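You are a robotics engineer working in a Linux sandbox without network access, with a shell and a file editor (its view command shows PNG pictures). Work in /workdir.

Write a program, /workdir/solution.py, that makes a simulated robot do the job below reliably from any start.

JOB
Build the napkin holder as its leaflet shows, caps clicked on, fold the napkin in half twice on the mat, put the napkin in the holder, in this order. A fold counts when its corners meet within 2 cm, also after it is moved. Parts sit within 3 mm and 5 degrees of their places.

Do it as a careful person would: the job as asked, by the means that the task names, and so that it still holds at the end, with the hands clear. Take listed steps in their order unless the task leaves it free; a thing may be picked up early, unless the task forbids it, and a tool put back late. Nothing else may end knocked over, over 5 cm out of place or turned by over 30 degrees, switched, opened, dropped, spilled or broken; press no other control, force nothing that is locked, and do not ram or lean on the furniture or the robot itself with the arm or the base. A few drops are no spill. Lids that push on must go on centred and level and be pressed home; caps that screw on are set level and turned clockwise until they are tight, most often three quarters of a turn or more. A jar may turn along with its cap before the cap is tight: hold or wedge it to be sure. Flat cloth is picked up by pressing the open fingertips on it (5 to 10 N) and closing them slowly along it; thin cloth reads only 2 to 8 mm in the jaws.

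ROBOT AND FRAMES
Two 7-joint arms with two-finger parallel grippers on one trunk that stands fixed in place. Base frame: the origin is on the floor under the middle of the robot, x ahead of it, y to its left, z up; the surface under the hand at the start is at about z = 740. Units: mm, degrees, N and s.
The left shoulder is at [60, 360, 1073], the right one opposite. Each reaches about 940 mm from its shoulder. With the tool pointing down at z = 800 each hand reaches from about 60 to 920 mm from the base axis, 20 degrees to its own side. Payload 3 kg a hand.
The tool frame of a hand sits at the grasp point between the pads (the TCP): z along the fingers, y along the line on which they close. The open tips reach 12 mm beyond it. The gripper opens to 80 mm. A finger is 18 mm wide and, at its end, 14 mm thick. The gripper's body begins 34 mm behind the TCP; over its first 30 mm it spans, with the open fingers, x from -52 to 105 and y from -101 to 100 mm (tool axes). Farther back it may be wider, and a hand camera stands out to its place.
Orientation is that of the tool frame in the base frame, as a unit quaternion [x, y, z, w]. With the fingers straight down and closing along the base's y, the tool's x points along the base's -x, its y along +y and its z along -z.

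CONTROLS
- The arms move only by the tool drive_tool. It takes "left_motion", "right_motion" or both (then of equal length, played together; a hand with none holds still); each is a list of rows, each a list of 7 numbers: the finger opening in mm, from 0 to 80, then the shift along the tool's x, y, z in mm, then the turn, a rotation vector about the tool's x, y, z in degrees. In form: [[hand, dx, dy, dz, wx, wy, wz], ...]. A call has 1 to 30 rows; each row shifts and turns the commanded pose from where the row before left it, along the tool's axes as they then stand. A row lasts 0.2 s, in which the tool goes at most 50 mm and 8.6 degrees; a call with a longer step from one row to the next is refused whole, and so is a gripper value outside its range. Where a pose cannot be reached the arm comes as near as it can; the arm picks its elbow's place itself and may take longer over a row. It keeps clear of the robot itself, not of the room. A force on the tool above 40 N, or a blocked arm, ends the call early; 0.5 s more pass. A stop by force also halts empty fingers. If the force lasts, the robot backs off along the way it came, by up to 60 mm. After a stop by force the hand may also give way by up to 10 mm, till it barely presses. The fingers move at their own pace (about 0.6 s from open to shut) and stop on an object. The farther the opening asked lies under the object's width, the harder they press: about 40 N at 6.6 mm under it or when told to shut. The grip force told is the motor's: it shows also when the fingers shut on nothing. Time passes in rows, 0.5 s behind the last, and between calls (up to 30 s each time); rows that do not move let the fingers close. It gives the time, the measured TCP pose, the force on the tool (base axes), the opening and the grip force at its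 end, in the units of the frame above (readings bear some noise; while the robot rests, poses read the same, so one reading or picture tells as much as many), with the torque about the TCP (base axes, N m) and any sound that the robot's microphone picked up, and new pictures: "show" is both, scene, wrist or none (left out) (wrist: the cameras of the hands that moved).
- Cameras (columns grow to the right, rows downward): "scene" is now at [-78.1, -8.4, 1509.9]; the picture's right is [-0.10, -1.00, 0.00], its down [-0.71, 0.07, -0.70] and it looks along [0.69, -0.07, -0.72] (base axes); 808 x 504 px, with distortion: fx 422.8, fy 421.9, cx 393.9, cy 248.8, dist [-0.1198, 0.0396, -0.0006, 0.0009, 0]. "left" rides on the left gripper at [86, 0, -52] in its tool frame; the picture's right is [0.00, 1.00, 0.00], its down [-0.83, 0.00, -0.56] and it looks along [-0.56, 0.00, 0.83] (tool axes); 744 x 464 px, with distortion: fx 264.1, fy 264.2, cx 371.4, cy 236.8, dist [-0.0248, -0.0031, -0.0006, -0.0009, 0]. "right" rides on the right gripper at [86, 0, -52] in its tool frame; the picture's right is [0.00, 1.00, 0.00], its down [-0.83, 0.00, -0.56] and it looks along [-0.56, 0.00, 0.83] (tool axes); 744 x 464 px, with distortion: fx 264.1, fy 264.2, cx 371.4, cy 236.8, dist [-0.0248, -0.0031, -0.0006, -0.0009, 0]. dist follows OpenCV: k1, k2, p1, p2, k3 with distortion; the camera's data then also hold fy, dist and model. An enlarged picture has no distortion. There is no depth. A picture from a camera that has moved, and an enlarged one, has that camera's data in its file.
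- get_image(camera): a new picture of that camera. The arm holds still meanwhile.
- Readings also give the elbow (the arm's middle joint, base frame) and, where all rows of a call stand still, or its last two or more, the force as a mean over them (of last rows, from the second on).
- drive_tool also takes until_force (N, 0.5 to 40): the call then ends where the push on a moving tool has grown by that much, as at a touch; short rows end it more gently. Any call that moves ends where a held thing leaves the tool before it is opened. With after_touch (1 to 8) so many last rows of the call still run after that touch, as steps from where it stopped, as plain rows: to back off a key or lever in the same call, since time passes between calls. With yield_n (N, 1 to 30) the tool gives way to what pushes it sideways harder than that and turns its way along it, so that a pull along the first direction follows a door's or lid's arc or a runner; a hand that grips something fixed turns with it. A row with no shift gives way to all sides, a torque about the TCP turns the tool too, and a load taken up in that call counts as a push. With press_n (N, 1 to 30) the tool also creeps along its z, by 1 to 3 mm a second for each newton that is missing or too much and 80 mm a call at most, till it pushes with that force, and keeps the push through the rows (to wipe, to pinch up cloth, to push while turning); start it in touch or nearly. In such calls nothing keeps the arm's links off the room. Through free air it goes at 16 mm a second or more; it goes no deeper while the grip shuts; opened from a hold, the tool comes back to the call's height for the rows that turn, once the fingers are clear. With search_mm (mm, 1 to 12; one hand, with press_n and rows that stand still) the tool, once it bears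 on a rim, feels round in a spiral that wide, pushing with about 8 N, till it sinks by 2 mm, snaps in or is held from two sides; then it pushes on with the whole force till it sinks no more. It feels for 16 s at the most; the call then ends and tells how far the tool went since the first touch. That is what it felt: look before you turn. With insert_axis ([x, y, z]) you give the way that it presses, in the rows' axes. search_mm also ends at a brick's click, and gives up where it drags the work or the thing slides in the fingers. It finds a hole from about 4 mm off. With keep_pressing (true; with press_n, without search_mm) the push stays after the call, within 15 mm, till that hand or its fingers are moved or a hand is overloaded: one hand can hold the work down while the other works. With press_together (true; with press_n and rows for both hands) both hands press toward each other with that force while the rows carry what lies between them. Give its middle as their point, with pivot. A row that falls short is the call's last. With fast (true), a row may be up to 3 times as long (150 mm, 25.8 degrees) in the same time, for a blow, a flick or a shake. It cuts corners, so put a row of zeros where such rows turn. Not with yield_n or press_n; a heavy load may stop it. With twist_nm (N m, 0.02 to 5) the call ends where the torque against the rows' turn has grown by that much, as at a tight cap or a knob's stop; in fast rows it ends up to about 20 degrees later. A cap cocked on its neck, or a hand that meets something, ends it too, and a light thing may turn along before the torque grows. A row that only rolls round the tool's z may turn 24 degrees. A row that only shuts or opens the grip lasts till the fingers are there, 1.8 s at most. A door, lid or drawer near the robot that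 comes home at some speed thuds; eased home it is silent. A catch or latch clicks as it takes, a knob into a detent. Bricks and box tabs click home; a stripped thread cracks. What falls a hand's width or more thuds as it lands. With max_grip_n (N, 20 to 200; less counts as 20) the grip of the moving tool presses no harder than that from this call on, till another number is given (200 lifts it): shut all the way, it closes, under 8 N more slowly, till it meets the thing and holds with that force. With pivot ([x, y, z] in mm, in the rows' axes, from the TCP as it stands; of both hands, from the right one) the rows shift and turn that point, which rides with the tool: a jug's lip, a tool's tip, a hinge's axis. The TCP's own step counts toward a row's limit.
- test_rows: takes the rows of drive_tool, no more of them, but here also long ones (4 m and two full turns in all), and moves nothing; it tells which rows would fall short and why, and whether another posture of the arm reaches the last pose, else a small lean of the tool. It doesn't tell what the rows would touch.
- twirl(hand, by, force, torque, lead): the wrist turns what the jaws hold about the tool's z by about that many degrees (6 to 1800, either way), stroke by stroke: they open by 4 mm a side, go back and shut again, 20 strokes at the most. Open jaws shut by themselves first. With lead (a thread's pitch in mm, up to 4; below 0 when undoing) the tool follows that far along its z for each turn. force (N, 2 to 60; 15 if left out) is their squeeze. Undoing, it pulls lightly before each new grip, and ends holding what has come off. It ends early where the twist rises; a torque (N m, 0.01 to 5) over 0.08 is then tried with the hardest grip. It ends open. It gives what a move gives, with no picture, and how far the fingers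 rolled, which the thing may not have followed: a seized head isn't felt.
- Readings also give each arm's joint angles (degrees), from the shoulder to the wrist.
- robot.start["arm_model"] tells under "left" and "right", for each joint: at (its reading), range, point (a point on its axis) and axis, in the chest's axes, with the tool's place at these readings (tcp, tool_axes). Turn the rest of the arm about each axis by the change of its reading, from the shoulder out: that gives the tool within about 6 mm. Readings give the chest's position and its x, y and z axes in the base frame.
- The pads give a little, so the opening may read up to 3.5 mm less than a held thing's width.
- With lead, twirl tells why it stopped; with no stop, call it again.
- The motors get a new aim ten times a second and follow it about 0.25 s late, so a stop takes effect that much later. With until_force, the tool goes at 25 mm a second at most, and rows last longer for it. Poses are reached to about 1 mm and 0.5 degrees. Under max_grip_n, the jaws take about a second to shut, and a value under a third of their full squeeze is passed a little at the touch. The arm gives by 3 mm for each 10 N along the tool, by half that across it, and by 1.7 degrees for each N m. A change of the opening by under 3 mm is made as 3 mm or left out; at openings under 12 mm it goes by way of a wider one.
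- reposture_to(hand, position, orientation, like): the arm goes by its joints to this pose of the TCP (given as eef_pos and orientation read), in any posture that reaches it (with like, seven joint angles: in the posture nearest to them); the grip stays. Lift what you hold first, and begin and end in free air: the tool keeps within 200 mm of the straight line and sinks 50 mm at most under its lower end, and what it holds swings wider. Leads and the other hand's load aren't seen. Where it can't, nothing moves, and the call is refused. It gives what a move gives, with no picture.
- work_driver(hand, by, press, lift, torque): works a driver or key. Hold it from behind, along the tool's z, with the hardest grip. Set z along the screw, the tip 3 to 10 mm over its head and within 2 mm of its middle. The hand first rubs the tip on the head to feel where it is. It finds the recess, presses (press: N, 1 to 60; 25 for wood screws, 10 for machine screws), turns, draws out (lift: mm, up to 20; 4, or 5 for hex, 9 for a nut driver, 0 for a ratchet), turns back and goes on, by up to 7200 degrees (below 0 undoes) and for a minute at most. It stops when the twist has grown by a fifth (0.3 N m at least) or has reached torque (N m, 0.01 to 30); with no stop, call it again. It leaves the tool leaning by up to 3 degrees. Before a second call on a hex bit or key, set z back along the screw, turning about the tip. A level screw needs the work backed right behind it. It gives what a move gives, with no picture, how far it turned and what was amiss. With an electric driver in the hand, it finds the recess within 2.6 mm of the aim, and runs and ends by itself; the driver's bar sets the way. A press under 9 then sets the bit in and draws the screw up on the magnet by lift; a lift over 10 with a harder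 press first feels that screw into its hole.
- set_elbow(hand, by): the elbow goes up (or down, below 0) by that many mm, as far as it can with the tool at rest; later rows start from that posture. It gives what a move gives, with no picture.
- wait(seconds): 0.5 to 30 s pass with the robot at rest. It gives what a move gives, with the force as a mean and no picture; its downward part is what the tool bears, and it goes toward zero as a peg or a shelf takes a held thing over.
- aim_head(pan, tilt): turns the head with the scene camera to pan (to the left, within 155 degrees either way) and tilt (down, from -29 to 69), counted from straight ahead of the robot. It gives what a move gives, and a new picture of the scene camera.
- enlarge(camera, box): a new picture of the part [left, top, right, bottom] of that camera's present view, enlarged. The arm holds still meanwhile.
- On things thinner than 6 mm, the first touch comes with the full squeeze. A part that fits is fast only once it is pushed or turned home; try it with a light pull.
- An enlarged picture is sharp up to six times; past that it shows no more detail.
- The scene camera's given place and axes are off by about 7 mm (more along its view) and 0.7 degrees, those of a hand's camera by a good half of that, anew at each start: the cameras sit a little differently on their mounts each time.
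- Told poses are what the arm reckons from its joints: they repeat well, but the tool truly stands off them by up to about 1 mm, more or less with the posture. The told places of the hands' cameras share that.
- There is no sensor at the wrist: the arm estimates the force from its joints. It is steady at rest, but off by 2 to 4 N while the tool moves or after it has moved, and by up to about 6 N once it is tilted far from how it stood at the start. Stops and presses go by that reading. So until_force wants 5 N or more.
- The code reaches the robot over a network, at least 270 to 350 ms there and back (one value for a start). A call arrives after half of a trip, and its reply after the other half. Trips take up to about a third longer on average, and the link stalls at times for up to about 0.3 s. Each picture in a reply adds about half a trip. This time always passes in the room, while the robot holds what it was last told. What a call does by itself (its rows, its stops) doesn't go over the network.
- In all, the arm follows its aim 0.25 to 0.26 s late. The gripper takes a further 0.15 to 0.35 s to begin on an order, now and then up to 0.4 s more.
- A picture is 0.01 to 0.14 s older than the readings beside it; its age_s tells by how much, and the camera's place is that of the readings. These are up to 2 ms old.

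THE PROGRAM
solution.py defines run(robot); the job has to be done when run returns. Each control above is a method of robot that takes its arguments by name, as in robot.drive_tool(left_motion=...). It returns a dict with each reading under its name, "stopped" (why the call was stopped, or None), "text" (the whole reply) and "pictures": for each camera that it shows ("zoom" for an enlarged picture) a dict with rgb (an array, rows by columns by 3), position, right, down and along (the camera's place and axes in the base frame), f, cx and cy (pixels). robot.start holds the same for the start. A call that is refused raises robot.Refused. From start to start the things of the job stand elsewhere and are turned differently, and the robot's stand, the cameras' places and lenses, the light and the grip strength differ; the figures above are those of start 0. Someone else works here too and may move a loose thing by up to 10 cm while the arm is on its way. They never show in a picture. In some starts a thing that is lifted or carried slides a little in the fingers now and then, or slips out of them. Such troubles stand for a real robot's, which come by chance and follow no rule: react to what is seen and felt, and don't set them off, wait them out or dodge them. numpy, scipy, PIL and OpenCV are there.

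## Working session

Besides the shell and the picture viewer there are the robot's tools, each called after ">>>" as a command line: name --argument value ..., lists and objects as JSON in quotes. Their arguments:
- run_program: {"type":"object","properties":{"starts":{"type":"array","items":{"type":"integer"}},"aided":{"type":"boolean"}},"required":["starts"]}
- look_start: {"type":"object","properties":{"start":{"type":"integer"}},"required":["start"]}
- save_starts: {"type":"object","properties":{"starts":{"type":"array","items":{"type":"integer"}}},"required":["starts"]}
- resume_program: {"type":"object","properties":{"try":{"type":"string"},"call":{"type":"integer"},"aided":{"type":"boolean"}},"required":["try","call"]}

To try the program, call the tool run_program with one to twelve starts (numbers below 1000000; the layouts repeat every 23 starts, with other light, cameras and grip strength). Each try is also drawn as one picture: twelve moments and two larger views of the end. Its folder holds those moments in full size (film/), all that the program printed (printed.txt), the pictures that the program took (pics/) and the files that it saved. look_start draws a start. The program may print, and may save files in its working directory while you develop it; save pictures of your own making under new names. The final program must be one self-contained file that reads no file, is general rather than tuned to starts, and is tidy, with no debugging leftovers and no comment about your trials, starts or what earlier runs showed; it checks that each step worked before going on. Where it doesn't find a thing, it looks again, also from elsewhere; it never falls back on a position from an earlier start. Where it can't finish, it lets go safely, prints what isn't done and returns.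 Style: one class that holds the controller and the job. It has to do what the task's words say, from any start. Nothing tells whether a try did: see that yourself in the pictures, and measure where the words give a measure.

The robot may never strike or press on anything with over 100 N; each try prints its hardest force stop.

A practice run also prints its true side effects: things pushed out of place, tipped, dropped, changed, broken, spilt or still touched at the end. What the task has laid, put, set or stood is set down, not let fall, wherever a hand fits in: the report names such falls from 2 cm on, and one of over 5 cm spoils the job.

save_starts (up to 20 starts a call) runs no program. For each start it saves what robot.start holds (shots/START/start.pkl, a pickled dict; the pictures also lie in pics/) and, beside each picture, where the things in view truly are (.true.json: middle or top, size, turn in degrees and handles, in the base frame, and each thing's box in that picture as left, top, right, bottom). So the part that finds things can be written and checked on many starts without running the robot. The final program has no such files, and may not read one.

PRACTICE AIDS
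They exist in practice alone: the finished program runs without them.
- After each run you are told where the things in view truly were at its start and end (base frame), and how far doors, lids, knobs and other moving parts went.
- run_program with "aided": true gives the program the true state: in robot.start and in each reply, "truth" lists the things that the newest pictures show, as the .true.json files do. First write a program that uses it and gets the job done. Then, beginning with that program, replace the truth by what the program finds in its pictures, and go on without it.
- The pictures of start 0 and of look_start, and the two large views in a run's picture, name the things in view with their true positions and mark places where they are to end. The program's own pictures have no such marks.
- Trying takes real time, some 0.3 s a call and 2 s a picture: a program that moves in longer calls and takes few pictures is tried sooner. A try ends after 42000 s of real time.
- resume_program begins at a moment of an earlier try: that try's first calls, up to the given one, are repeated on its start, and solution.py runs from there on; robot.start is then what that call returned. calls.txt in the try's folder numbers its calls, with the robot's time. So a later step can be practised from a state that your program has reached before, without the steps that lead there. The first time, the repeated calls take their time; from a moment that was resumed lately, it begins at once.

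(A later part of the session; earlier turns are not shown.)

```bash
cd /workdir && wc -l src/*.py dev/*.py tools/*.py && cat src/00_head.py src/10_geo.py
```

```text
    36 src/00_head.py
   126 src/10_geo.py
    91 src/20_cam.py
   232 src/25_models.py
   163 src/27_find.py
   111 src/28_arm.py
   321 src/30_job.py
   198 src/32_build.py
   210 src/34_napkin.py
    12 src/39_run.py
    34 dev/cloth.py
    23 dev/e1.py
    19 dev/e10.py
    39 dev/e11.py
    32 dev/e12.py
    41 dev/e13.py
    29 dev/e2.py
    11 dev/e3.py
    32 dev/e4.py
    16 dev/e5.py
    18 dev/e6.py
    18 dev/e7.py
    16 dev/e8.py
    16 dev/e9.py
    68 dev/lib.py
    26 dev/m1.py
    13 dev/m2.py
    13 dev/m3.py
    29 dev/nap.py
    45 dev/spy.py
    14 dev/x1.py
    16 dev/x2.py
    20 dev/x3.py
    14 tools/cam.py
    11 tools/caps.py
    27 tools/colors.py
    14 tools/data.py
    25 tools/events.py
    15 tools/grid.py
    17 tools/hist.py
    16 tools/lay.py
    17 tools/naps.py
    11 tools/napv.py
    28 tools/plan.py
    59 tools/replay.py
    10 tools/sheet.py
     5 tools/shots.py
     9 tools/sum.py
    11 tools/t1.py
    25 tools/t10.py
    23 tools/t11.py
    13 tools/t12.py
    13 tools/t13.py
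    13 tools/t14.py
     7 tools/t15.py
     7 tools/t16.py
    28 tools/t2.py
    11 tools/t3.py
    16 tools/t4.py
    15 tools/t5.py
    28 tools/t6.py
    18 tools/t7.py
    14 tools/t8.py
    21 tools/t9.py
    22 tools/vis.py
  2651 total
"""Builds the napkin holder, folds the napkin twice on the mat and lays it in the holder."""
import functools
import itertools
from collections import namedtuple

import cv2
import numpy as np
from scipy import ndimage
from scipy.spatial.transform import Rotation

HANDS = ('left', 'right')
SIDE = {'left': 1, 'right': -1}
DOWN = np.diag([-1.0, 1.0, -1.0])
TABLE, TABLE_FRONT, MAT_HALF = 740.0, 285.0, 205.0

# The kit, in mm. Heights count from the underside of each part.
BASE_HALF, FLOOR, POST_AT, POST_HALF, POST_TOP, PEG_TOP = 123.0, 8.0, 110.1, 12.0, 48.0, 56.0
PANEL_HALF, PANEL_THICK, PANEL_HIGH, RACK_FLOOR = 103.0, 6.0, 39.0, 4.0
CAP_RADIUS, CAP_SIDE, CAP_HIGH = 10.8, 11.0, 20.0

# Colours as (log R/B, log G*G/(R*B)), once the camera's cast is taken out.
COLOURS = {'table': (-0.09, 0.31), 'wood': (0.61, 0.17), 'mat': (0.60, -0.08),
           'blue': (-0.27, 0.13), 'white': (0.05, 0.01), 'check': (-0.18, -0.09)}

# The arms: limits of reach and wrist turn, and heights of the TCP.
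MOST_STRETCH, MOST_TWIST = 705.0, 146.0
TRAVEL, HOVER = 900.0, 835.0

# Ways to take up the napkin and lay it down again. The jaws close from `opening` with `force` on the cloth and then
# read `least` or more. `path` leads to the release as (ahead, height): it starts shallow, so that the free edges
# trail instead of tucking under. `sweep` lays the crease over. The cloth then lies over `span` from the release.
Pinch = namedtuple('Pinch', 'opening force least path sweep span')
FIRST_FOLD = Pinch(50, 7, 1.0, ((210, 178), (150, 148), (95, 92), (30, 32), (0, 20)), ((-20, 24), (-40, 45)), (-15, 152))
SECOND_FOLD = Pinch(80, 8, 2.2, ((190, 155), (135, 128), (86, 79), (30, 32), (0, 20)), ((-25, 24), (-50, 45)), (-35, 132))
CARRY = Pinch(80, 8, 3.0, ((170, 150), (120, 135), (78, 85), (30, 38), (0, 20)), ((-22, 24), (-28, 45)), (-54, 120))
INSET = 17.0


# ---------------------------------------------------------------- geometry

def vec(*values):
    return np.array(values, float)


def at(point, z):
    """The place above or below a point at height z."""
    return vec(point[0], point[1], z)


def norm(v):
    return np.sqrt(np.square(v).sum(-1))


def unit(v):
    return v / np.maximum(norm(v), 1e-9)[..., None]


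def heading(degrees):
    """The level unit vector that points at this angle."""
    return vec(np.cos(np.radians(degrees)), np.sin(np.radians(degrees)), 0)


def bearing(v):
    return np.degrees(np.arctan2(v[1], v[0]))


def wrap(degrees, period=360):
    return (degrees + period / 2) % period - period / 2


def turn(rotvec):
    return cv2.Rodrigues(np.radians(vec(*rotvec)))[0]


def rotvec_of(axes):
    return np.degrees(Rotation.from_matrix(axes).as_rotvec())


def spin(degrees):
    c, s, _ = heading(degrees)
    return np.array([[c, -s, 0], [s, c, 0], [0, 0, 1]])


def frame(origin, axes=np.eye(3)):
    """A 4 x 4 pose."""
    pose = np.eye(4)
    pose[:3, :3], pose[:3, 3] = axes, origin
    return pose


def inverse(pose):
    return frame(-pose[:3, :3].T @ pose[:3, 3], pose[:3, :3].T)


def apply(pose, points):
    return np.asarray(points, float) @ pose[:3, :3].T + pose[:3, 3]


def nudged(pose, step):
    """The pose, shifted by step[:3] and turned by step[3:] in its own axes."""
    return pose @ frame(step[:3], turn(step[3:]))


def yaw_of(pose):
    return bearing(pose[:, 0])


def tool(point, yaw, lean=0.0, toward=0.0):
    """A tool pose with the fingers down. At yaw 0 the camera is on the robot's side;
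    the fingers lean by `lean` degrees toward the bearing `toward`."""
    return frame(point, turn(lean * heading(toward - 90)) @ spin(yaw) @ DOWN)


def yaw_and_lean(pose):
    """Splits a tool pose's orientation into its yaw and the rotation vector of its lean."""
    axis = vec(pose[1, 2], -pose[0, 2], 0)
    lean = unit(axis) * np.degrees(np.arctan2(norm(axis), -pose[2, 2]))
    return yaw_of(turn(-lean) @ pose[:3, :3] @ DOWN), lean


def shifted(pose, shift):
    return frame(pose[:3, 3] + shift, pose[:3, :3])


def raised(pose, z):
    return frame(at(pose[:3, 3], z), pose[:3, :3])


def slide(middle, shift, angle):
    """Motions that shift a thing and turn it about its middle, from none to the whole in eight steps."""
    return [frame(middle + shift * t, spin(angle * t)) @ frame(-middle) for t in np.linspace(0, 1, 9)]


def box(pose, x, y, z):
    """A box that spans these intervals in the given frame: its middle's pose and half sizes."""
    spans = np.array([x, y, z], float)
    return pose @ frame(spans.mean(1)), np.abs(spans[:, 1] - spans[:, 0]) / 2


def moved_boxes(pose, boxes):
    return [(pose @ middle, half) for middle, half in boxes]


def distance_to_boxes(boxes, points):
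    """Signed distance from each point to the nearest box."""
    nearest = np.full(len(points), np.inf)
    for middle, half in boxes:
        excess = np.abs((points - middle[:3, 3]) @ middle[:3, :3]) - half
        nearest = np.minimum(nearest, norm(np.maximum(excess, 0)) + np.minimum(excess.max(1), 0))
    return nearest


def hidden(boxes, eye, points):
    """Whether a box stands between the eye and each point."""
    blocked = np.zeros(len(points), bool)
    for middle, half in boxes:
        start = (eye - middle[:3, 3]) @ middle[:3, :3]
        ray = (points - eye) @ middle[:3, :3] + 1e-9
        one, other = (-half - start) / ray, (half - start) / ray
        enter, leave = np.minimum(one, other).max(1), np.maximum(one, other).min(1)
        blocked |= (enter < leave) & (enter < 1) & (leave > 0)
    return blocked
```

```bash
cd /workdir && cat src/34_napkin.py src/39_run.py
```

```text
    # ------------------------------------------------------------ the napkin

    def see_napkin(self):
        """Measures the napkin's corners from above, and the first time also the mat."""
        for attempt in range(2):
            if self.napkin is None or attempt:
                spotted = (find_napkin(masked(view, grown(self.built_boxes(), 15)), (600, 200), (340, 480)) for view in self.overviews())
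                self.napkin = next((found[0] for found in spotted if found), self.napkin)
            if self.napkin is None:
                break
            middle = self.napkin.mean(0)
            for view in self.views('left', middle - (40, 0, 0), heights=(1070,)):
                view = masked(view, grown(self.built_boxes(), 3))
                self.mat = find_mat(view) if self.mat is None else self.mat
                found = find_napkin(view, middle[:2], 330)
                if found and self.mat is not None:
                    self.napkin = found[0]
                    return found[1]
        raise Trouble("the napkin isn't found")

    def sheets(self):
        """For each way to face the napkin: a frame in its middle with y along a mid line, and its half sizes."""
        for k in range(4):
            a, b, c, d = np.roll(self.napkin, k, 0)
            along, across = (b + c - a - d) / 2, (c + d - a - b) / 2
            yield frame(self.napkin.mean(0), spin(bearing(across) - 90)), norm(along) / 2, norm(across) / 2

    def room_for_cloth(self, outline):
        """How far an outline on the table keeps from the holder and from the table's rim."""
        points = (outline + (np.roll(outline, -1, 0) - outline) * np.linspace(0, 1, 7)[:-1, None, None]).reshape(-1, 3)
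        holder = np.abs(apply(inverse(self.holder), points)[:, :2]).max(1).min() - BASE_HALF
        return min(holder, outline[:, 0].min() - TABLE_FRONT, self.mat[1, 3] + MAT_HALF + 100 - outline[:, 1].max())

    def plan_press(self, hand, spots, motions, obstacles):
        """The cost and pose for a hand to press on one of these spots, the first being best, and follow the motions."""
        options = []
        for (rank, spot), lean, yaw in itertools.product(enumerate(spots), (0, 10, 20, 28), range(-180, 180, 30)):
            pose = tool(at(spot, TABLE + 14 + 0.4 * lean), yaw, lean, bearing(spot - shoulder(hand)))
            effort = max(strain(hand, motion @ pose) for motion in (motions[0], motions[-1]))
            options.append((rank + lean / 5 + effort / 5 + abs(twist(hand, motions[len(motions) // 2] @ pose)) / 100, pose))
        return cheapest(options, lambda pose: max(crowding(motion @ pose, 20, obstacles) + strain(hand, motion @ pose) / 50
                                                  for motion in motions), enough=4)

    def plan_pinch(self, pinch):
        """Where to pinch the next crease, and how to slide the napkin first if the hands can't get at it.
        Returns the crease's frame, half the distance of the hands, and the hands' ways for sliding or None."""
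        obstacles, options = self.obstacles(), []
        room = min(self.room_for_cloth(self.napkin), 12) - 2
        for sheet, length, width in self.sheets():
            for angle in range(-100, 101, 10):
                yaw = wrap(yaw_of(sheet) + angle)
                if width > 1.5 * length or abs(yaw) > 45:
                    continue
                for dx, dy in itertools.product(range(-300, 61, 20), range(-120, 121, 20)):
                    distance = pair_distance(frame(sheet[:3, 3] + (dx, dy, 0), spin(yaw)), width - INSET)
                    effort = 3 + abs(angle) / 15 + np.hypot(dx, dy) / 60 + (max(0, distance - 735) / 15) ** 2
                    if distance < 765:
                        options.append(((yaw / 25) ** 2 + effort * any((angle, dx, dy)),
                                        dict(sheet=sheet, length=length, width=width, angle=angle, shift=vec(dx, dy, 0))))

        def extra_cost(option):
            sheet, length, width = option['sheet'], option['length'], option['width']
            motions = slide(sheet[:3, 3], option['shift'], option['angle'])
            cost = pair_cost(hand_pair(motions[-1] @ sheet, width - INSET, 13), pinch.opening, obstacles)
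            if cost == np.inf or not (option['angle'] or option['shift'].any()):
                return cost
            if any(self.room_for_cloth(apply(motion, self.napkin)) < room for motion in motions):
                return np.inf
            option['ways'] = {}
            for hand in HANDS:
                if self.folds:
                    end = np.sign(sheet[1, 0]) * SIDE[hand]
                    spots = [(end * (length - inset), 0, 0) for inset in (30, 55)]
                else:
                    spots = [(25 - length, SIDE[hand] * (width - inset), 0) for inset in (25, 55, 85)]
                effort, pose = self.plan_press(hand, apply(sheet, spots), motions, obstacles)
                if pose is None:
                    return np.inf
                cost, option['ways'][hand] = cost + effort, [motion @ pose for motion in motions]
            return cost

        _, option = cheapest(options, extra_cost, enough=6)
        if option is None:
            corner, middle = min(self.napkin, key=lambda corner: corner[0]), self.napkin.mean(0)
            motions = slide(middle, vec(min(380 - corner[0], -20), np.clip(self.mat[1, 3] + 30 - middle[1], -80, 80), 0), 0)
            _, pose = self.plan_press('left', [corner + 40 * unit(middle - corner)], motions, obstacles)
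            if pose is None or corner[0] < 340:
                raise Trouble("the hands can't get at the napkin")
            return None, None, {'left': [motion @ pose for motion in motions]}
        return option['sheet'], option['width'] - INSET, option.get('ways')

    def hover_over_napkin(self, poses, opening):
        """Brings the hands over these poses. Returns whether the napkin still lies where it was measured."""
        self.grip = dict.fromkeys(HANDS, float(opening))
        self.travel({hand: raised(pose, HOVER + 15) for hand, pose in poses.items()})
        others = {hand: moved_boxes(self.pose(other), hand_boxes(opening)) for hand, other in zip(HANDS, HANDS[::-1])}
        return all(napkin_lies_at(masked(self.look(hand), grown(self.built_boxes() + others[hand], 5)), self.napkin) for hand in poses)

    def drag(self, ways):
        """Slides the napkin with the fingertips pressed on it."""
        if not self.hover_over_napkin({hand: way[0] for hand, way in ways.items()}, 20):
            return
        self.move({hand: [shifted(way[0], (0, 0, 25)), shifted(way[0], (0, 0, 3))] for hand, way in ways.items()}, step=20)
        self.hold_still(ways, 5, press_n=4)
        self.drive({hand: [raised(pose, self.pose(hand)[2, 3]) for pose in way[1:]] for hand, way in ways.items()}, step=20, press_n=4)
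        self.napkin = apply(ways['left'][-1] @ inverse(ways['left'][0]), self.napkin)
        self.rise(HANDS, 860)

    def path_cost(self, release, half, way, pinch, obstacles):
        return max(pair_cost(hand_pair(release, half, height, way * ahead), 80 if height < 25 and not ahead else 26, obstacles)
                   for ahead, height in pinch.path + pinch.sweep)

    def plan_stow(self, half, way):
        """The cost and the frame for releasing the napkin in the holder, with its free edge to this side."""
        obstacles = self.obstacles()
        obstacles = obstacles[obstacles[:, 2] > TABLE + FLOOR + 10]
        releases = [self.holder @ frame((0, 0, FLOOR), spin(yaw)) @ frame((-way * sum(CARRY.span) / 2, 0, 0)) for yaw in range(0, 360, 90)]
        release = min(releases, key=lambda release: abs(yaw_of(release)))
        return max(pair_cost(hand_pair(release, half, height, way * ahead), 26, obstacles) for ahead, height in CARRY.path + CARRY.sweep), release

    def plan_lay(self, half, pinch):
        """Where on the mat to release the folded napkin, to which side of the hands it is to lie, and its outline there."""
        obstacles, options = self.obstacles(), []
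        near, far = pinch.span
        for way, yaw in itertools.product((1, -1), range(-50, 51, 10)):
            later = min(self.plan_stow(half, way)[0], 100) + (yaw / 30) ** 2 if pinch is SECOND_FOLD else ((abs(yaw) - 25) / 20) ** 2
            for x, y in itertools.product(range(-130, 131, 10), repeat=2):
                release = frame(apply(self.mat, (x, y, 0)), spin(yaw)) @ frame((-way * (near + far) / 2, 0, 0))
                outline = apply(release, [(way * ahead, way * side * (half + INSET), 0) for ahead, side in ((near, -1), (far, -1), (far, 1), (near, 1))])
                overhang = np.abs(apply(inverse(self.mat), outline)[:, :2]).max() - MAT_HALF
                distance = pair_distance(release, half, -way * 15)
                if overhang < 25 and (distance < 762 or pinch is FIRST_FOLD):
                    cost = (max(0, overhang + 8) / 6) ** 2 + (max(0, distance - 740) / 15) ** 2 + distance / 200
                    cost += (max(0, pair_distance(release, half, way * pinch.path[0][0]) - 760) / 40) ** 2
                    options.append((later + cost, (release, way, outline)))

        def extra_cost(option):
            release, way, outline = option
            trail = outline + np.outer((0, 1, 1, 0), release[:3, 0] * way * (pinch.path[0][0] - far))
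            room = self.room_for_cloth(trail)
            return np.inf if room < 12 else self.path_cost(release, half, way, pinch, obstacles) + (max(0, 35 - room) / 10) ** 2

        _, option = cheapest(options, extra_cost, enough=30)
        if option is None:
            raise Trouble('there is no room on the mat')
        return option

    def pinch_up(self, grip, half, pinch):
        """Presses the open jaws on the napkin and closes them slowly."""
        poses = hand_pair(grip, half, 16)
        self.move({hand: [shifted(pose, (0, 0, 20)), pose] for hand, pose in poses.items()}, step=20, tolerance=2.5)
        steps = round(pinch.opening / 4.3)
        rows = [[opening] + [0] * 6 for opening in [pinch.opening] * 6 + np.linspace(pinch.opening, 0, steps + 1)[1:].tolist() + [0, 0]]
        self.call('drive_tool', left_motion=rows, right_motion=rows, press_n=pinch.force)
        self.grip = dict.fromkeys(HANDS, 0.0)

    def move_pair(self, stations, half, **options):
        """Takes both hands through stations of (frame on the table, ahead, height)."""
        pairs = [hand_pair(grip, half, height, ahead) for grip, ahead, height in stations]
        self.move({hand: [pair[hand] for pair in pairs] for hand in HANDS}, **options)

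    def lift_cloth(self, grip, half, goal):
        """Lifts the pinched napkin till it hangs free, and carries it over the goal."""
        self.move_pair([(grip, 0, 110), (grip, 0, 250)], half, step=15, tolerance=6)
        motions = slide(grip[:3, 3], at(goal[:3, 3] - grip[:3, 3], 0), wrap(yaw_of(goal) - yaw_of(grip)))
        self.move_pair([(motion @ grip, 0, 250) for motion in motions[1:]], half, step=18, tolerance=6)

    def lay_cloth(self, release, half, way, pinch):
        """Lowers the hanging napkin while drawing back, so that it lies down flat, and lets go."""
        path, sweep = ([(release, way * ahead, height) for ahead, height in part] for part in (pinch.path, pinch.sweep))
        self.move_pair(path[:1], half, step=15, tolerance=3)
        self.hold_still(HANDS, 3)
        self.move_pair(path[1:], half, step=12)
        self.set_grip(HANDS, 26)
        self.move_pair(sweep, half, step=8)
        self.rise(HANDS, 870)

    def fold(self):
        pinch = (FIRST_FOLD, SECOND_FOLD)[self.folds]
        for _ in range(6):
            self.see_napkin()
            grip, half, ways = self.plan_pinch(pinch)
            if ways:
                self.drag(ways)
            elif self.hover_over_napkin(hand_pair(grip, half, 0), pinch.opening):
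                break
        else:
            raise Trouble("the napkin can't be brought within reach")
        release, way, outline = self.plan_lay(half, pinch)
        self.pinch_up(grip, half, pinch)
        self.lift_cloth(grip, half, release @ frame((way * pinch.path[0][0], 0, 0)))
        self.lay_cloth(release, half, way, pinch)
        self.napkin, self.crease = outline, -way * release[:3, 0]
        self.folds += 1

    def stow(self):
        """Takes the folded napkin by its last crease and lays it into the holder."""
        for _ in range(4):
            self.see_napkin()
            sheet, length, width = max((s for s in self.sheets() if s[0][0, 0] > 0), key=lambda s: abs(s[0][:3, 0] @ self.crease))
            half, way = max(width - INSET, 66), -np.sign(sheet[:3, 0] @ self.crease)
            grip = sheet @ frame((-way * (length - 22), 0, 0))
            if self.hover_over_napkin(hand_pair(grip, half, 0), CARRY.opening):
                break
        _, release = self.plan_stow(half, way)
        self.pinch_up(grip, half, CARRY)
        self.lift_cloth(grip, half, release @ frame((way * CARRY.path[0][0], 0, 0)))
        self.lay_cloth(release, half, way, CARRY)
        self.stowed = True

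    def run(self):
        try:
            self.survey()
            self.build()
        except (Trouble, self.robot.Refused) as trouble:
            print('Not finished:', trouble)
        self.park(*HANDS)


def run(robot):
    NapkinJob(robot).run()
```

```bash
cd /workdir && cat src/30_job.py
```

```text
# ---------------------------------------------------------------- the job

class Trouble(Exception):
    """A step didn't work."""


class Misfit(Trouble):
    """A part is still held, but doesn't sit in the fingers as it should or doesn't go in."""


class NapkinJob:
    def __init__(self, robot):
        self.robot = robot
        self.reading = dict(robot.start)
        self.grip = dict.fromkeys(HANDS, 80.0)
        self.mount = {}
        self.cast = dict.fromkeys(HANDS + ('scene',), np.zeros(2))
        self.holder = self.leaflet = self.rack = self.mat = self.napkin = None
        self.seated, self.capped = set(), set()
        self.loose_panels, self.loose_caps = [], []
        self.folds, self.stowed = 0, False

    # ------------------------------------------------------------ moving

    def call(self, control, **arguments):
        reply = getattr(self.robot, control)(**arguments)
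        self.reading.update(reply)
        return reply

    def pose(self, hand):
        return frame(self.reading[hand + '_eef_pos'], Rotation.from_quat(self.reading[hand + '_orientation']).as_matrix())

    def width(self, hand):
        return self.reading[hand + '_width']

    def drive(self, ways, step=40.0, **options):
        """Moves the hands in step with each other through their lists of poses."""
        points = {hand: [way_point(hand, self.pose(hand))] for hand in ways}
        count = 0
        for goals in zip(*ways.values()):
            legs = {hand: way_point(hand, goal) - points[hand][-1] for hand, goal in zip(ways, goals)}
            rows = 1 + int(max(max(norm(leg[:3]) / step, (abs(leg[3]) + norm(leg[4:])) / 8) for leg in legs.values()))
            for hand, leg in legs.items():
                points[hand] += [points[hand][-1] + leg * k / rows for k in range(1, rows + 1)]
            count += rows
        for first in range(0, count, 30):
            motions = {hand + '_motion': motion_rows(points[hand][first:first + 31], self.grip[hand]) for hand in ways}
            reply = self.call('drive_tool', **motions, **options)
            if reply['stopped']:
                break
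        return reply

    def move(self, ways, step=40.0, tolerance=4.0, **options):
        """Like drive, but the hands have to get there."""
        for _ in range(3):
            stopped = self.drive(ways, step, **options)['stopped']
            if stopped:
                raise Trouble(f'a move was stopped: {stopped}')
            ways = {hand: way[-1:] for hand, way in ways.items()}
            distance, angle = np.max([misfit(self.pose(hand), way[0]) for hand, way in ways.items()], axis=0)
            if distance < tolerance and angle < tolerance:
                return
        if distance > tolerance + 4 or angle > tolerance + 2:
            raise Trouble('a hand fell short of its goal')

    def travel(self, goals, **options):
        """Takes the hands up, across and down to their goals."""
        ways = {}
        for hand, goal in goals.items():
            start = self.pose(hand)
            low = TRAVEL if norm(start[:2, 3] - goal[:2, 3]) > 30 or misfit(start, goal)[1] > 10 else 0
            ways[hand] = [raised(start, max(start[2, 3], low)), raised(goal, max(goal[2, 3], low)), goal]
        self.move(ways, **options)

    def hold_still(self, hands, rows=1, **options):
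        return self.call('drive_tool', **{hand + '_motion': [[self.grip[hand]] + [0] * 6] * rows for hand in hands}, **options)

    def set_grip(self, hands, opening):
        self.grip.update(dict.fromkeys(hands, float(opening)))
        self.hold_still(hands, 2)

    def rise(self, hands, z=HOVER):
        """Draws the hands straight up, slowly at first."""
        low = [hand for hand in hands if self.pose(hand)[2, 3] < z - 5]
        if low:
            self.move({hand: [raised(self.pose(hand), z)] for hand in low}, step=15)

    def park(self, *hands):
        rests = {hand: tool((380, 600 * SIDE[hand], 1080), 0) for hand in hands}
        away = {hand: rest for hand, rest in rests.items() if misfit(self.pose(hand), rest)[0] > 20}
        if away:
            self.travel(away)

    def make_room_for(self, hand):
        self.park(*(other for other in HANDS if other != hand))

    # ------------------------------------------------------------ looking

    def look(self, camera):
        picture = self.call('get_image', camera=camera)['pictures'][camera]
        tint = tints(picture['rgb'])
        self.cast[camera] = colour_cast(tint, self.cast[camera])
        tint[..., :2] -= self.cast[camera]
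        view = dict(picture, tint=tint, smooth=cv2.GaussianBlur(np.float32(picture['rgb']), (0, 0), 0.6),
                    camera=nudged(camera_pose(picture), self.mount.get(camera, np.zeros(6))),
                    covered=np.zeros(tint.shape[:2], np.float32))
        if camera == 'scene':
            return view
        view.update(tool=self.pose(camera), opening=self.width(camera))
        view = masked(view, moved_boxes(view['tool'], grown(hand_boxes(0)[6:7], 4)))
        view['body'] = view['covered']
        return masked(view, moved_boxes(view['tool'], grown(finger_boxes(view['opening']), 4)))

    def views(self, hand, point, yaw=0.0, heights=(930, 1060)):
        """Views of a place from above, then from higher up and from either side."""
        self.make_room_for(hand)
        for aside, z in [(0, z) for z in heights] + [(130, heights[-1]), (-130, heights[-1])]:
            place = at(point, z) + spin(yaw) @ (0.3 * (865 - z), aside, 0)
            self.travel({hand: within_reach(hand, tool(place, yaw))})
            yield self.look(hand)

    def overviews(self):
        """Views of the table from the head, with the hands out of the way."""
        self.park(*HANDS)
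        for pan, tilt in ((0, 47), (-22, 50), (22, 50), (0, 60)):
            self.call('aim_head', pan=pan, tilt=tilt)
            yield self.look('scene')

    def track_holder(self, view, spans=(8, 8, 2, 2)):
        """The holder's pose in this view if it is about where it was, else None."""
        pose, support = track(view, holder_outline(self.seated, self.capped), self.holder, spans, tilt=0.3)
        if support < 0.72:
            return None
        self.holder = levelled(pose, TABLE)
        return frame(pose[:3, 3], self.holder[:3, :3])

    def spot_holder(self, view):
        """Takes the holder's rough place from a view that shows it anywhere."""
        rough = find_holder(view)
        if rough is not None:
            before = 0 if self.holder is None else yaw_of(self.holder)
            self.holder = frame(rough[:3, 3], spin(before + wrap(yaw_of(rough) - before, 90)))
        return rough is not None

    def measure_holder(self, hand):
        """Looks at the holder from above; the first time, this also calibrates the hand's camera."""
        self.make_room_for(hand)
        for attempt in range(5):
            if self.holder is None or attempt in (2, 4):
                if not any(self.spot_holder(view) for view in self.overviews()):
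                    break
            yaw = wrap(yaw_of(self.holder), 90)
            view = next(self.views(hand, self.holder[:3, 3], yaw, heights=(930 if attempt != 1 else 1000,)))
            if hand in self.mount and self.track_holder(view) is not None:
                return view
            if not self.spot_holder(view):
                continue
            if hand in self.mount:
                if self.track_holder(view, (20, 20, 2, 4)) is not None:
                    return view
                continue
            mount, pose, support = calibrate(view, self.holder, holder_outline(self.seated, self.capped))
            if support > 0.75 and norm(pose[:2, 3] - view['tool'][:2, 3]) < 180:
                self.mount[hand], self.holder = mount, levelled(pose, TABLE)
                return dict(view, camera=nudged(view['camera'], mount))
        raise Trouble("the holder isn't found")

    def built_boxes(self):
        """The holder with what is on it so far."""
        parts = [panel_box(slot_frame(side)) for side in self.seated] + [cap_box(cap_frame(k)) for k in self.capped]
        return moved_boxes(self.holder, holder_boxes() + parts)

    def obstacles(self, but=None):
        """Points on everything that the hands have to keep clear of."""
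        boxes = self.built_boxes()
        boxes += [panel_box(pose) for _, pose in self.loose_panels if pose is not but]
        boxes += [cap_box(pose) for pose in self.loose_caps if pose is not but]
        if self.leaflet is not None:
            boxes.append(box(self.leaflet @ frame((-3, 0, 0), turn((0, 27, 0))), (0, 1), (-500, 400), (0, 200)))
        return surface_points(boxes)

    def survey(self):
        """Finds the holder, which way its grain runs, and the leaflet that stands behind it."""
        for hand in HANDS:
            view = self.measure_holder(hand)
        if not grain_runs_along_x(view, self.holder):
            self.holder = self.holder @ frame((0, 0, 0), spin(90))
        self.see_caps()

    def see_panels(self, view):
        """Lists the panels that stand in the rack, as this view shows them."""
        view = masked(view, grown(self.built_boxes(), 3))
        found = []
        for colour in ('blue', 'white'):
            for rough in find_panels(view, colour, view['tool'][:2, 3], 260)[:5]:
                pose, support = track(view, panel_outline(), rough, (8, 3, 1, 2))
                if support > 0.85 and panel_colour(view, pose) == colour:
                    found.append((colour, levelled(pose, TABLE + RACK_FLOOR)))
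        self.loose_panels = found

    def find_panel(self, colour):
        """Looks for a panel of this colour: in the rack, and for the rack if that is not yet known."""
        for attempt in range(2):
            if self.rack is None or attempt:
                near = self.holder[:2, 3] - (0, 200)
                spotted = (find_panels(masked(view, grown(self.built_boxes(), 25)), colour, near, (250, 300))
                           for view in self.overviews())
                self.rack = next((poses[0][:3, 3] for poses in spotted if poses), at(near, TABLE))
            for view in self.views('right', self.rack, heights=(910, 1000)):
                self.see_panels(view)
                if any(name == colour for name, _ in self.loose_panels):
                    self.rack = np.mean([pose[:3, 3] for _, pose in self.loose_panels], axis=0)
                    return
        raise Trouble(f'no {colour} panel is found')

    def caps_in(self, view, middle, half):
        """The caps that stand on the table in this part of a view."""
        view = masked(view, grown(self.built_boxes(), 1))
        found = []
        for rough in find_caps(view, middle, half):
            pose, support = track(view, cap_outline, rough, (6, 6, 0.3, 0))
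            pose = frame(at(pose[:3, 3], TABLE))
            found.append((support + stands_out_white(view, pose), pose))
        return distinct([pose for score, pose in sorted(found, key=lambda pair: -pair[0]) if score > 1.62], 15)

    def see_caps(self):
        """Lists the loose caps, and notes where the leaflet stands."""
        middle, wanted = self.holder[:3, 3] + (130, 0, 0), 4 - len(self.capped)
        self.loose_caps = []
        for view in self.views('right', middle, heights=(950, 1040)):
            leaflet = find_leaflet(view, middle)
            self.leaflet = self.leaflet if leaflet is None else leaflet
            self.loose_caps = distinct(self.loose_caps + self.caps_in(view, middle[:2] - (50, 0), (280, 400)), 15)[:wanted]
            if len(self.loose_caps) == wanted and self.leaflet is not None:
                return

    # ------------------------------------------------------------ handling parts

    def pick(self, hand, part, locate, grasp, opening, widths):
        """Takes the part that stands at this pose. `locate(view, pose)` gives its pose in a close view,
        `grasp` is the tool's pose on the part, and `widths` what the jaws should then read."""
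        self.make_room_for(hand)
        self.grip[hand] = float(opening)
        for _ in range(4):
            self.travel({hand: raised(part @ grasp, HOVER)})
            part = locate(self.look(hand), part)
            if misfit(self.pose(hand), raised(part @ grasp, HOVER))[0] < 6:
                break
        else:
            raise Trouble("the part doesn't stay where it is")
        goal = part @ grasp
        self.move({hand: [raised(goal, 822)]}, step=10, tolerance=1.5)
        self.move({hand: [goal]}, step=10, tolerance=1.5, until_force=9)
        held = inverse(self.pose(hand)) @ part
        self.take(hand, widths)
        return held

    def take(self, hand, widths):
        """Shuts the jaws on a part that should read between these widths, and lifts it."""
        opening = self.grip[hand]
        self.set_grip([hand], 0)
        if not widths[0] < self.width(hand) < widths[1]:
            self.set_grip([hand], opening)
            raise Trouble('the jaws missed the part')
        self.rise([hand], 850)

    def set_down(self, hand, held, yaw, force):
        """Lowers the held part, turned to this yaw, till it bears on the middle of the holder's floor."""
        self.rise([hand], TRAVEL)
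        for attempt in range(3):
            goal = frame(at(self.holder[:3, 3], TABLE + FLOOR), spin(yaw)) @ inverse(held)
            self.travel({hand: shifted(goal, (0, 0, 100))})
            before = self.holder
            if self.track_holder(self.look(hand)) is None:
                self.measure_holder(hand)
            if misfit(before, self.holder)[0] < 10:
                break
        self.move({hand: [shifted(goal, (0, 0, 45))]}, step=15)
        self.drive({hand: [shifted(goal, (0, 0, -8))]}, step=3, until_force=force)
        return goal @ held

    def line_up(self, hand, held, shape, locate_held, above):
        """Brings the held part to the pose `above` on the holder, by pictures that show both.
        Returns the part's pose in the hand and the holder's pose as the last picture shows it."""
        hover = 30
        for _ in range(10):
            self.travel({hand: shifted(self.holder @ above, (0, 0, hover)) @ inverse(held)}, step=40 if hover else 12)
            view = self.look(hand)
            held = inverse(view['tool']) @ locate_held(view, view['tool'] @ held)
            holder = self.track_holder(masked(view, grown([shape(view['tool'] @ held)], 1)))
            if holder is None:
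                self.rise([hand], TRAVEL)
                self.measure_holder(hand)
                hover = 30
            elif hover:
                hover = 0
            else:
                return held, holder
        raise Misfit("the part can't be lined up with the holder")

    def settle(self, hand, goal, tolerance):
        """Corrects the tool till it stands this close to the goal, sideways."""
        for _ in range(6):
            if norm(self.pose(hand)[:2, 3] - goal[:2, 3]) < tolerance:
                break
            self.drive({hand: [goal]}, step=10)

    def loosen(self, hand, opening):
        """Takes the load off the tool, then opens the jaws."""
        for _ in range(4):
            push = self.reading[hand + '_contact_force'][2]
            if push < 5:
                break
            self.drive({hand: [shifted(self.pose(hand), (0, 0, 0.3 * push))]}, step=2)
        self.set_grip([hand], opening)

    def let_go(self, hand, opening):
        self.loosen(hand, opening)
        self.rise([hand], 850)
```

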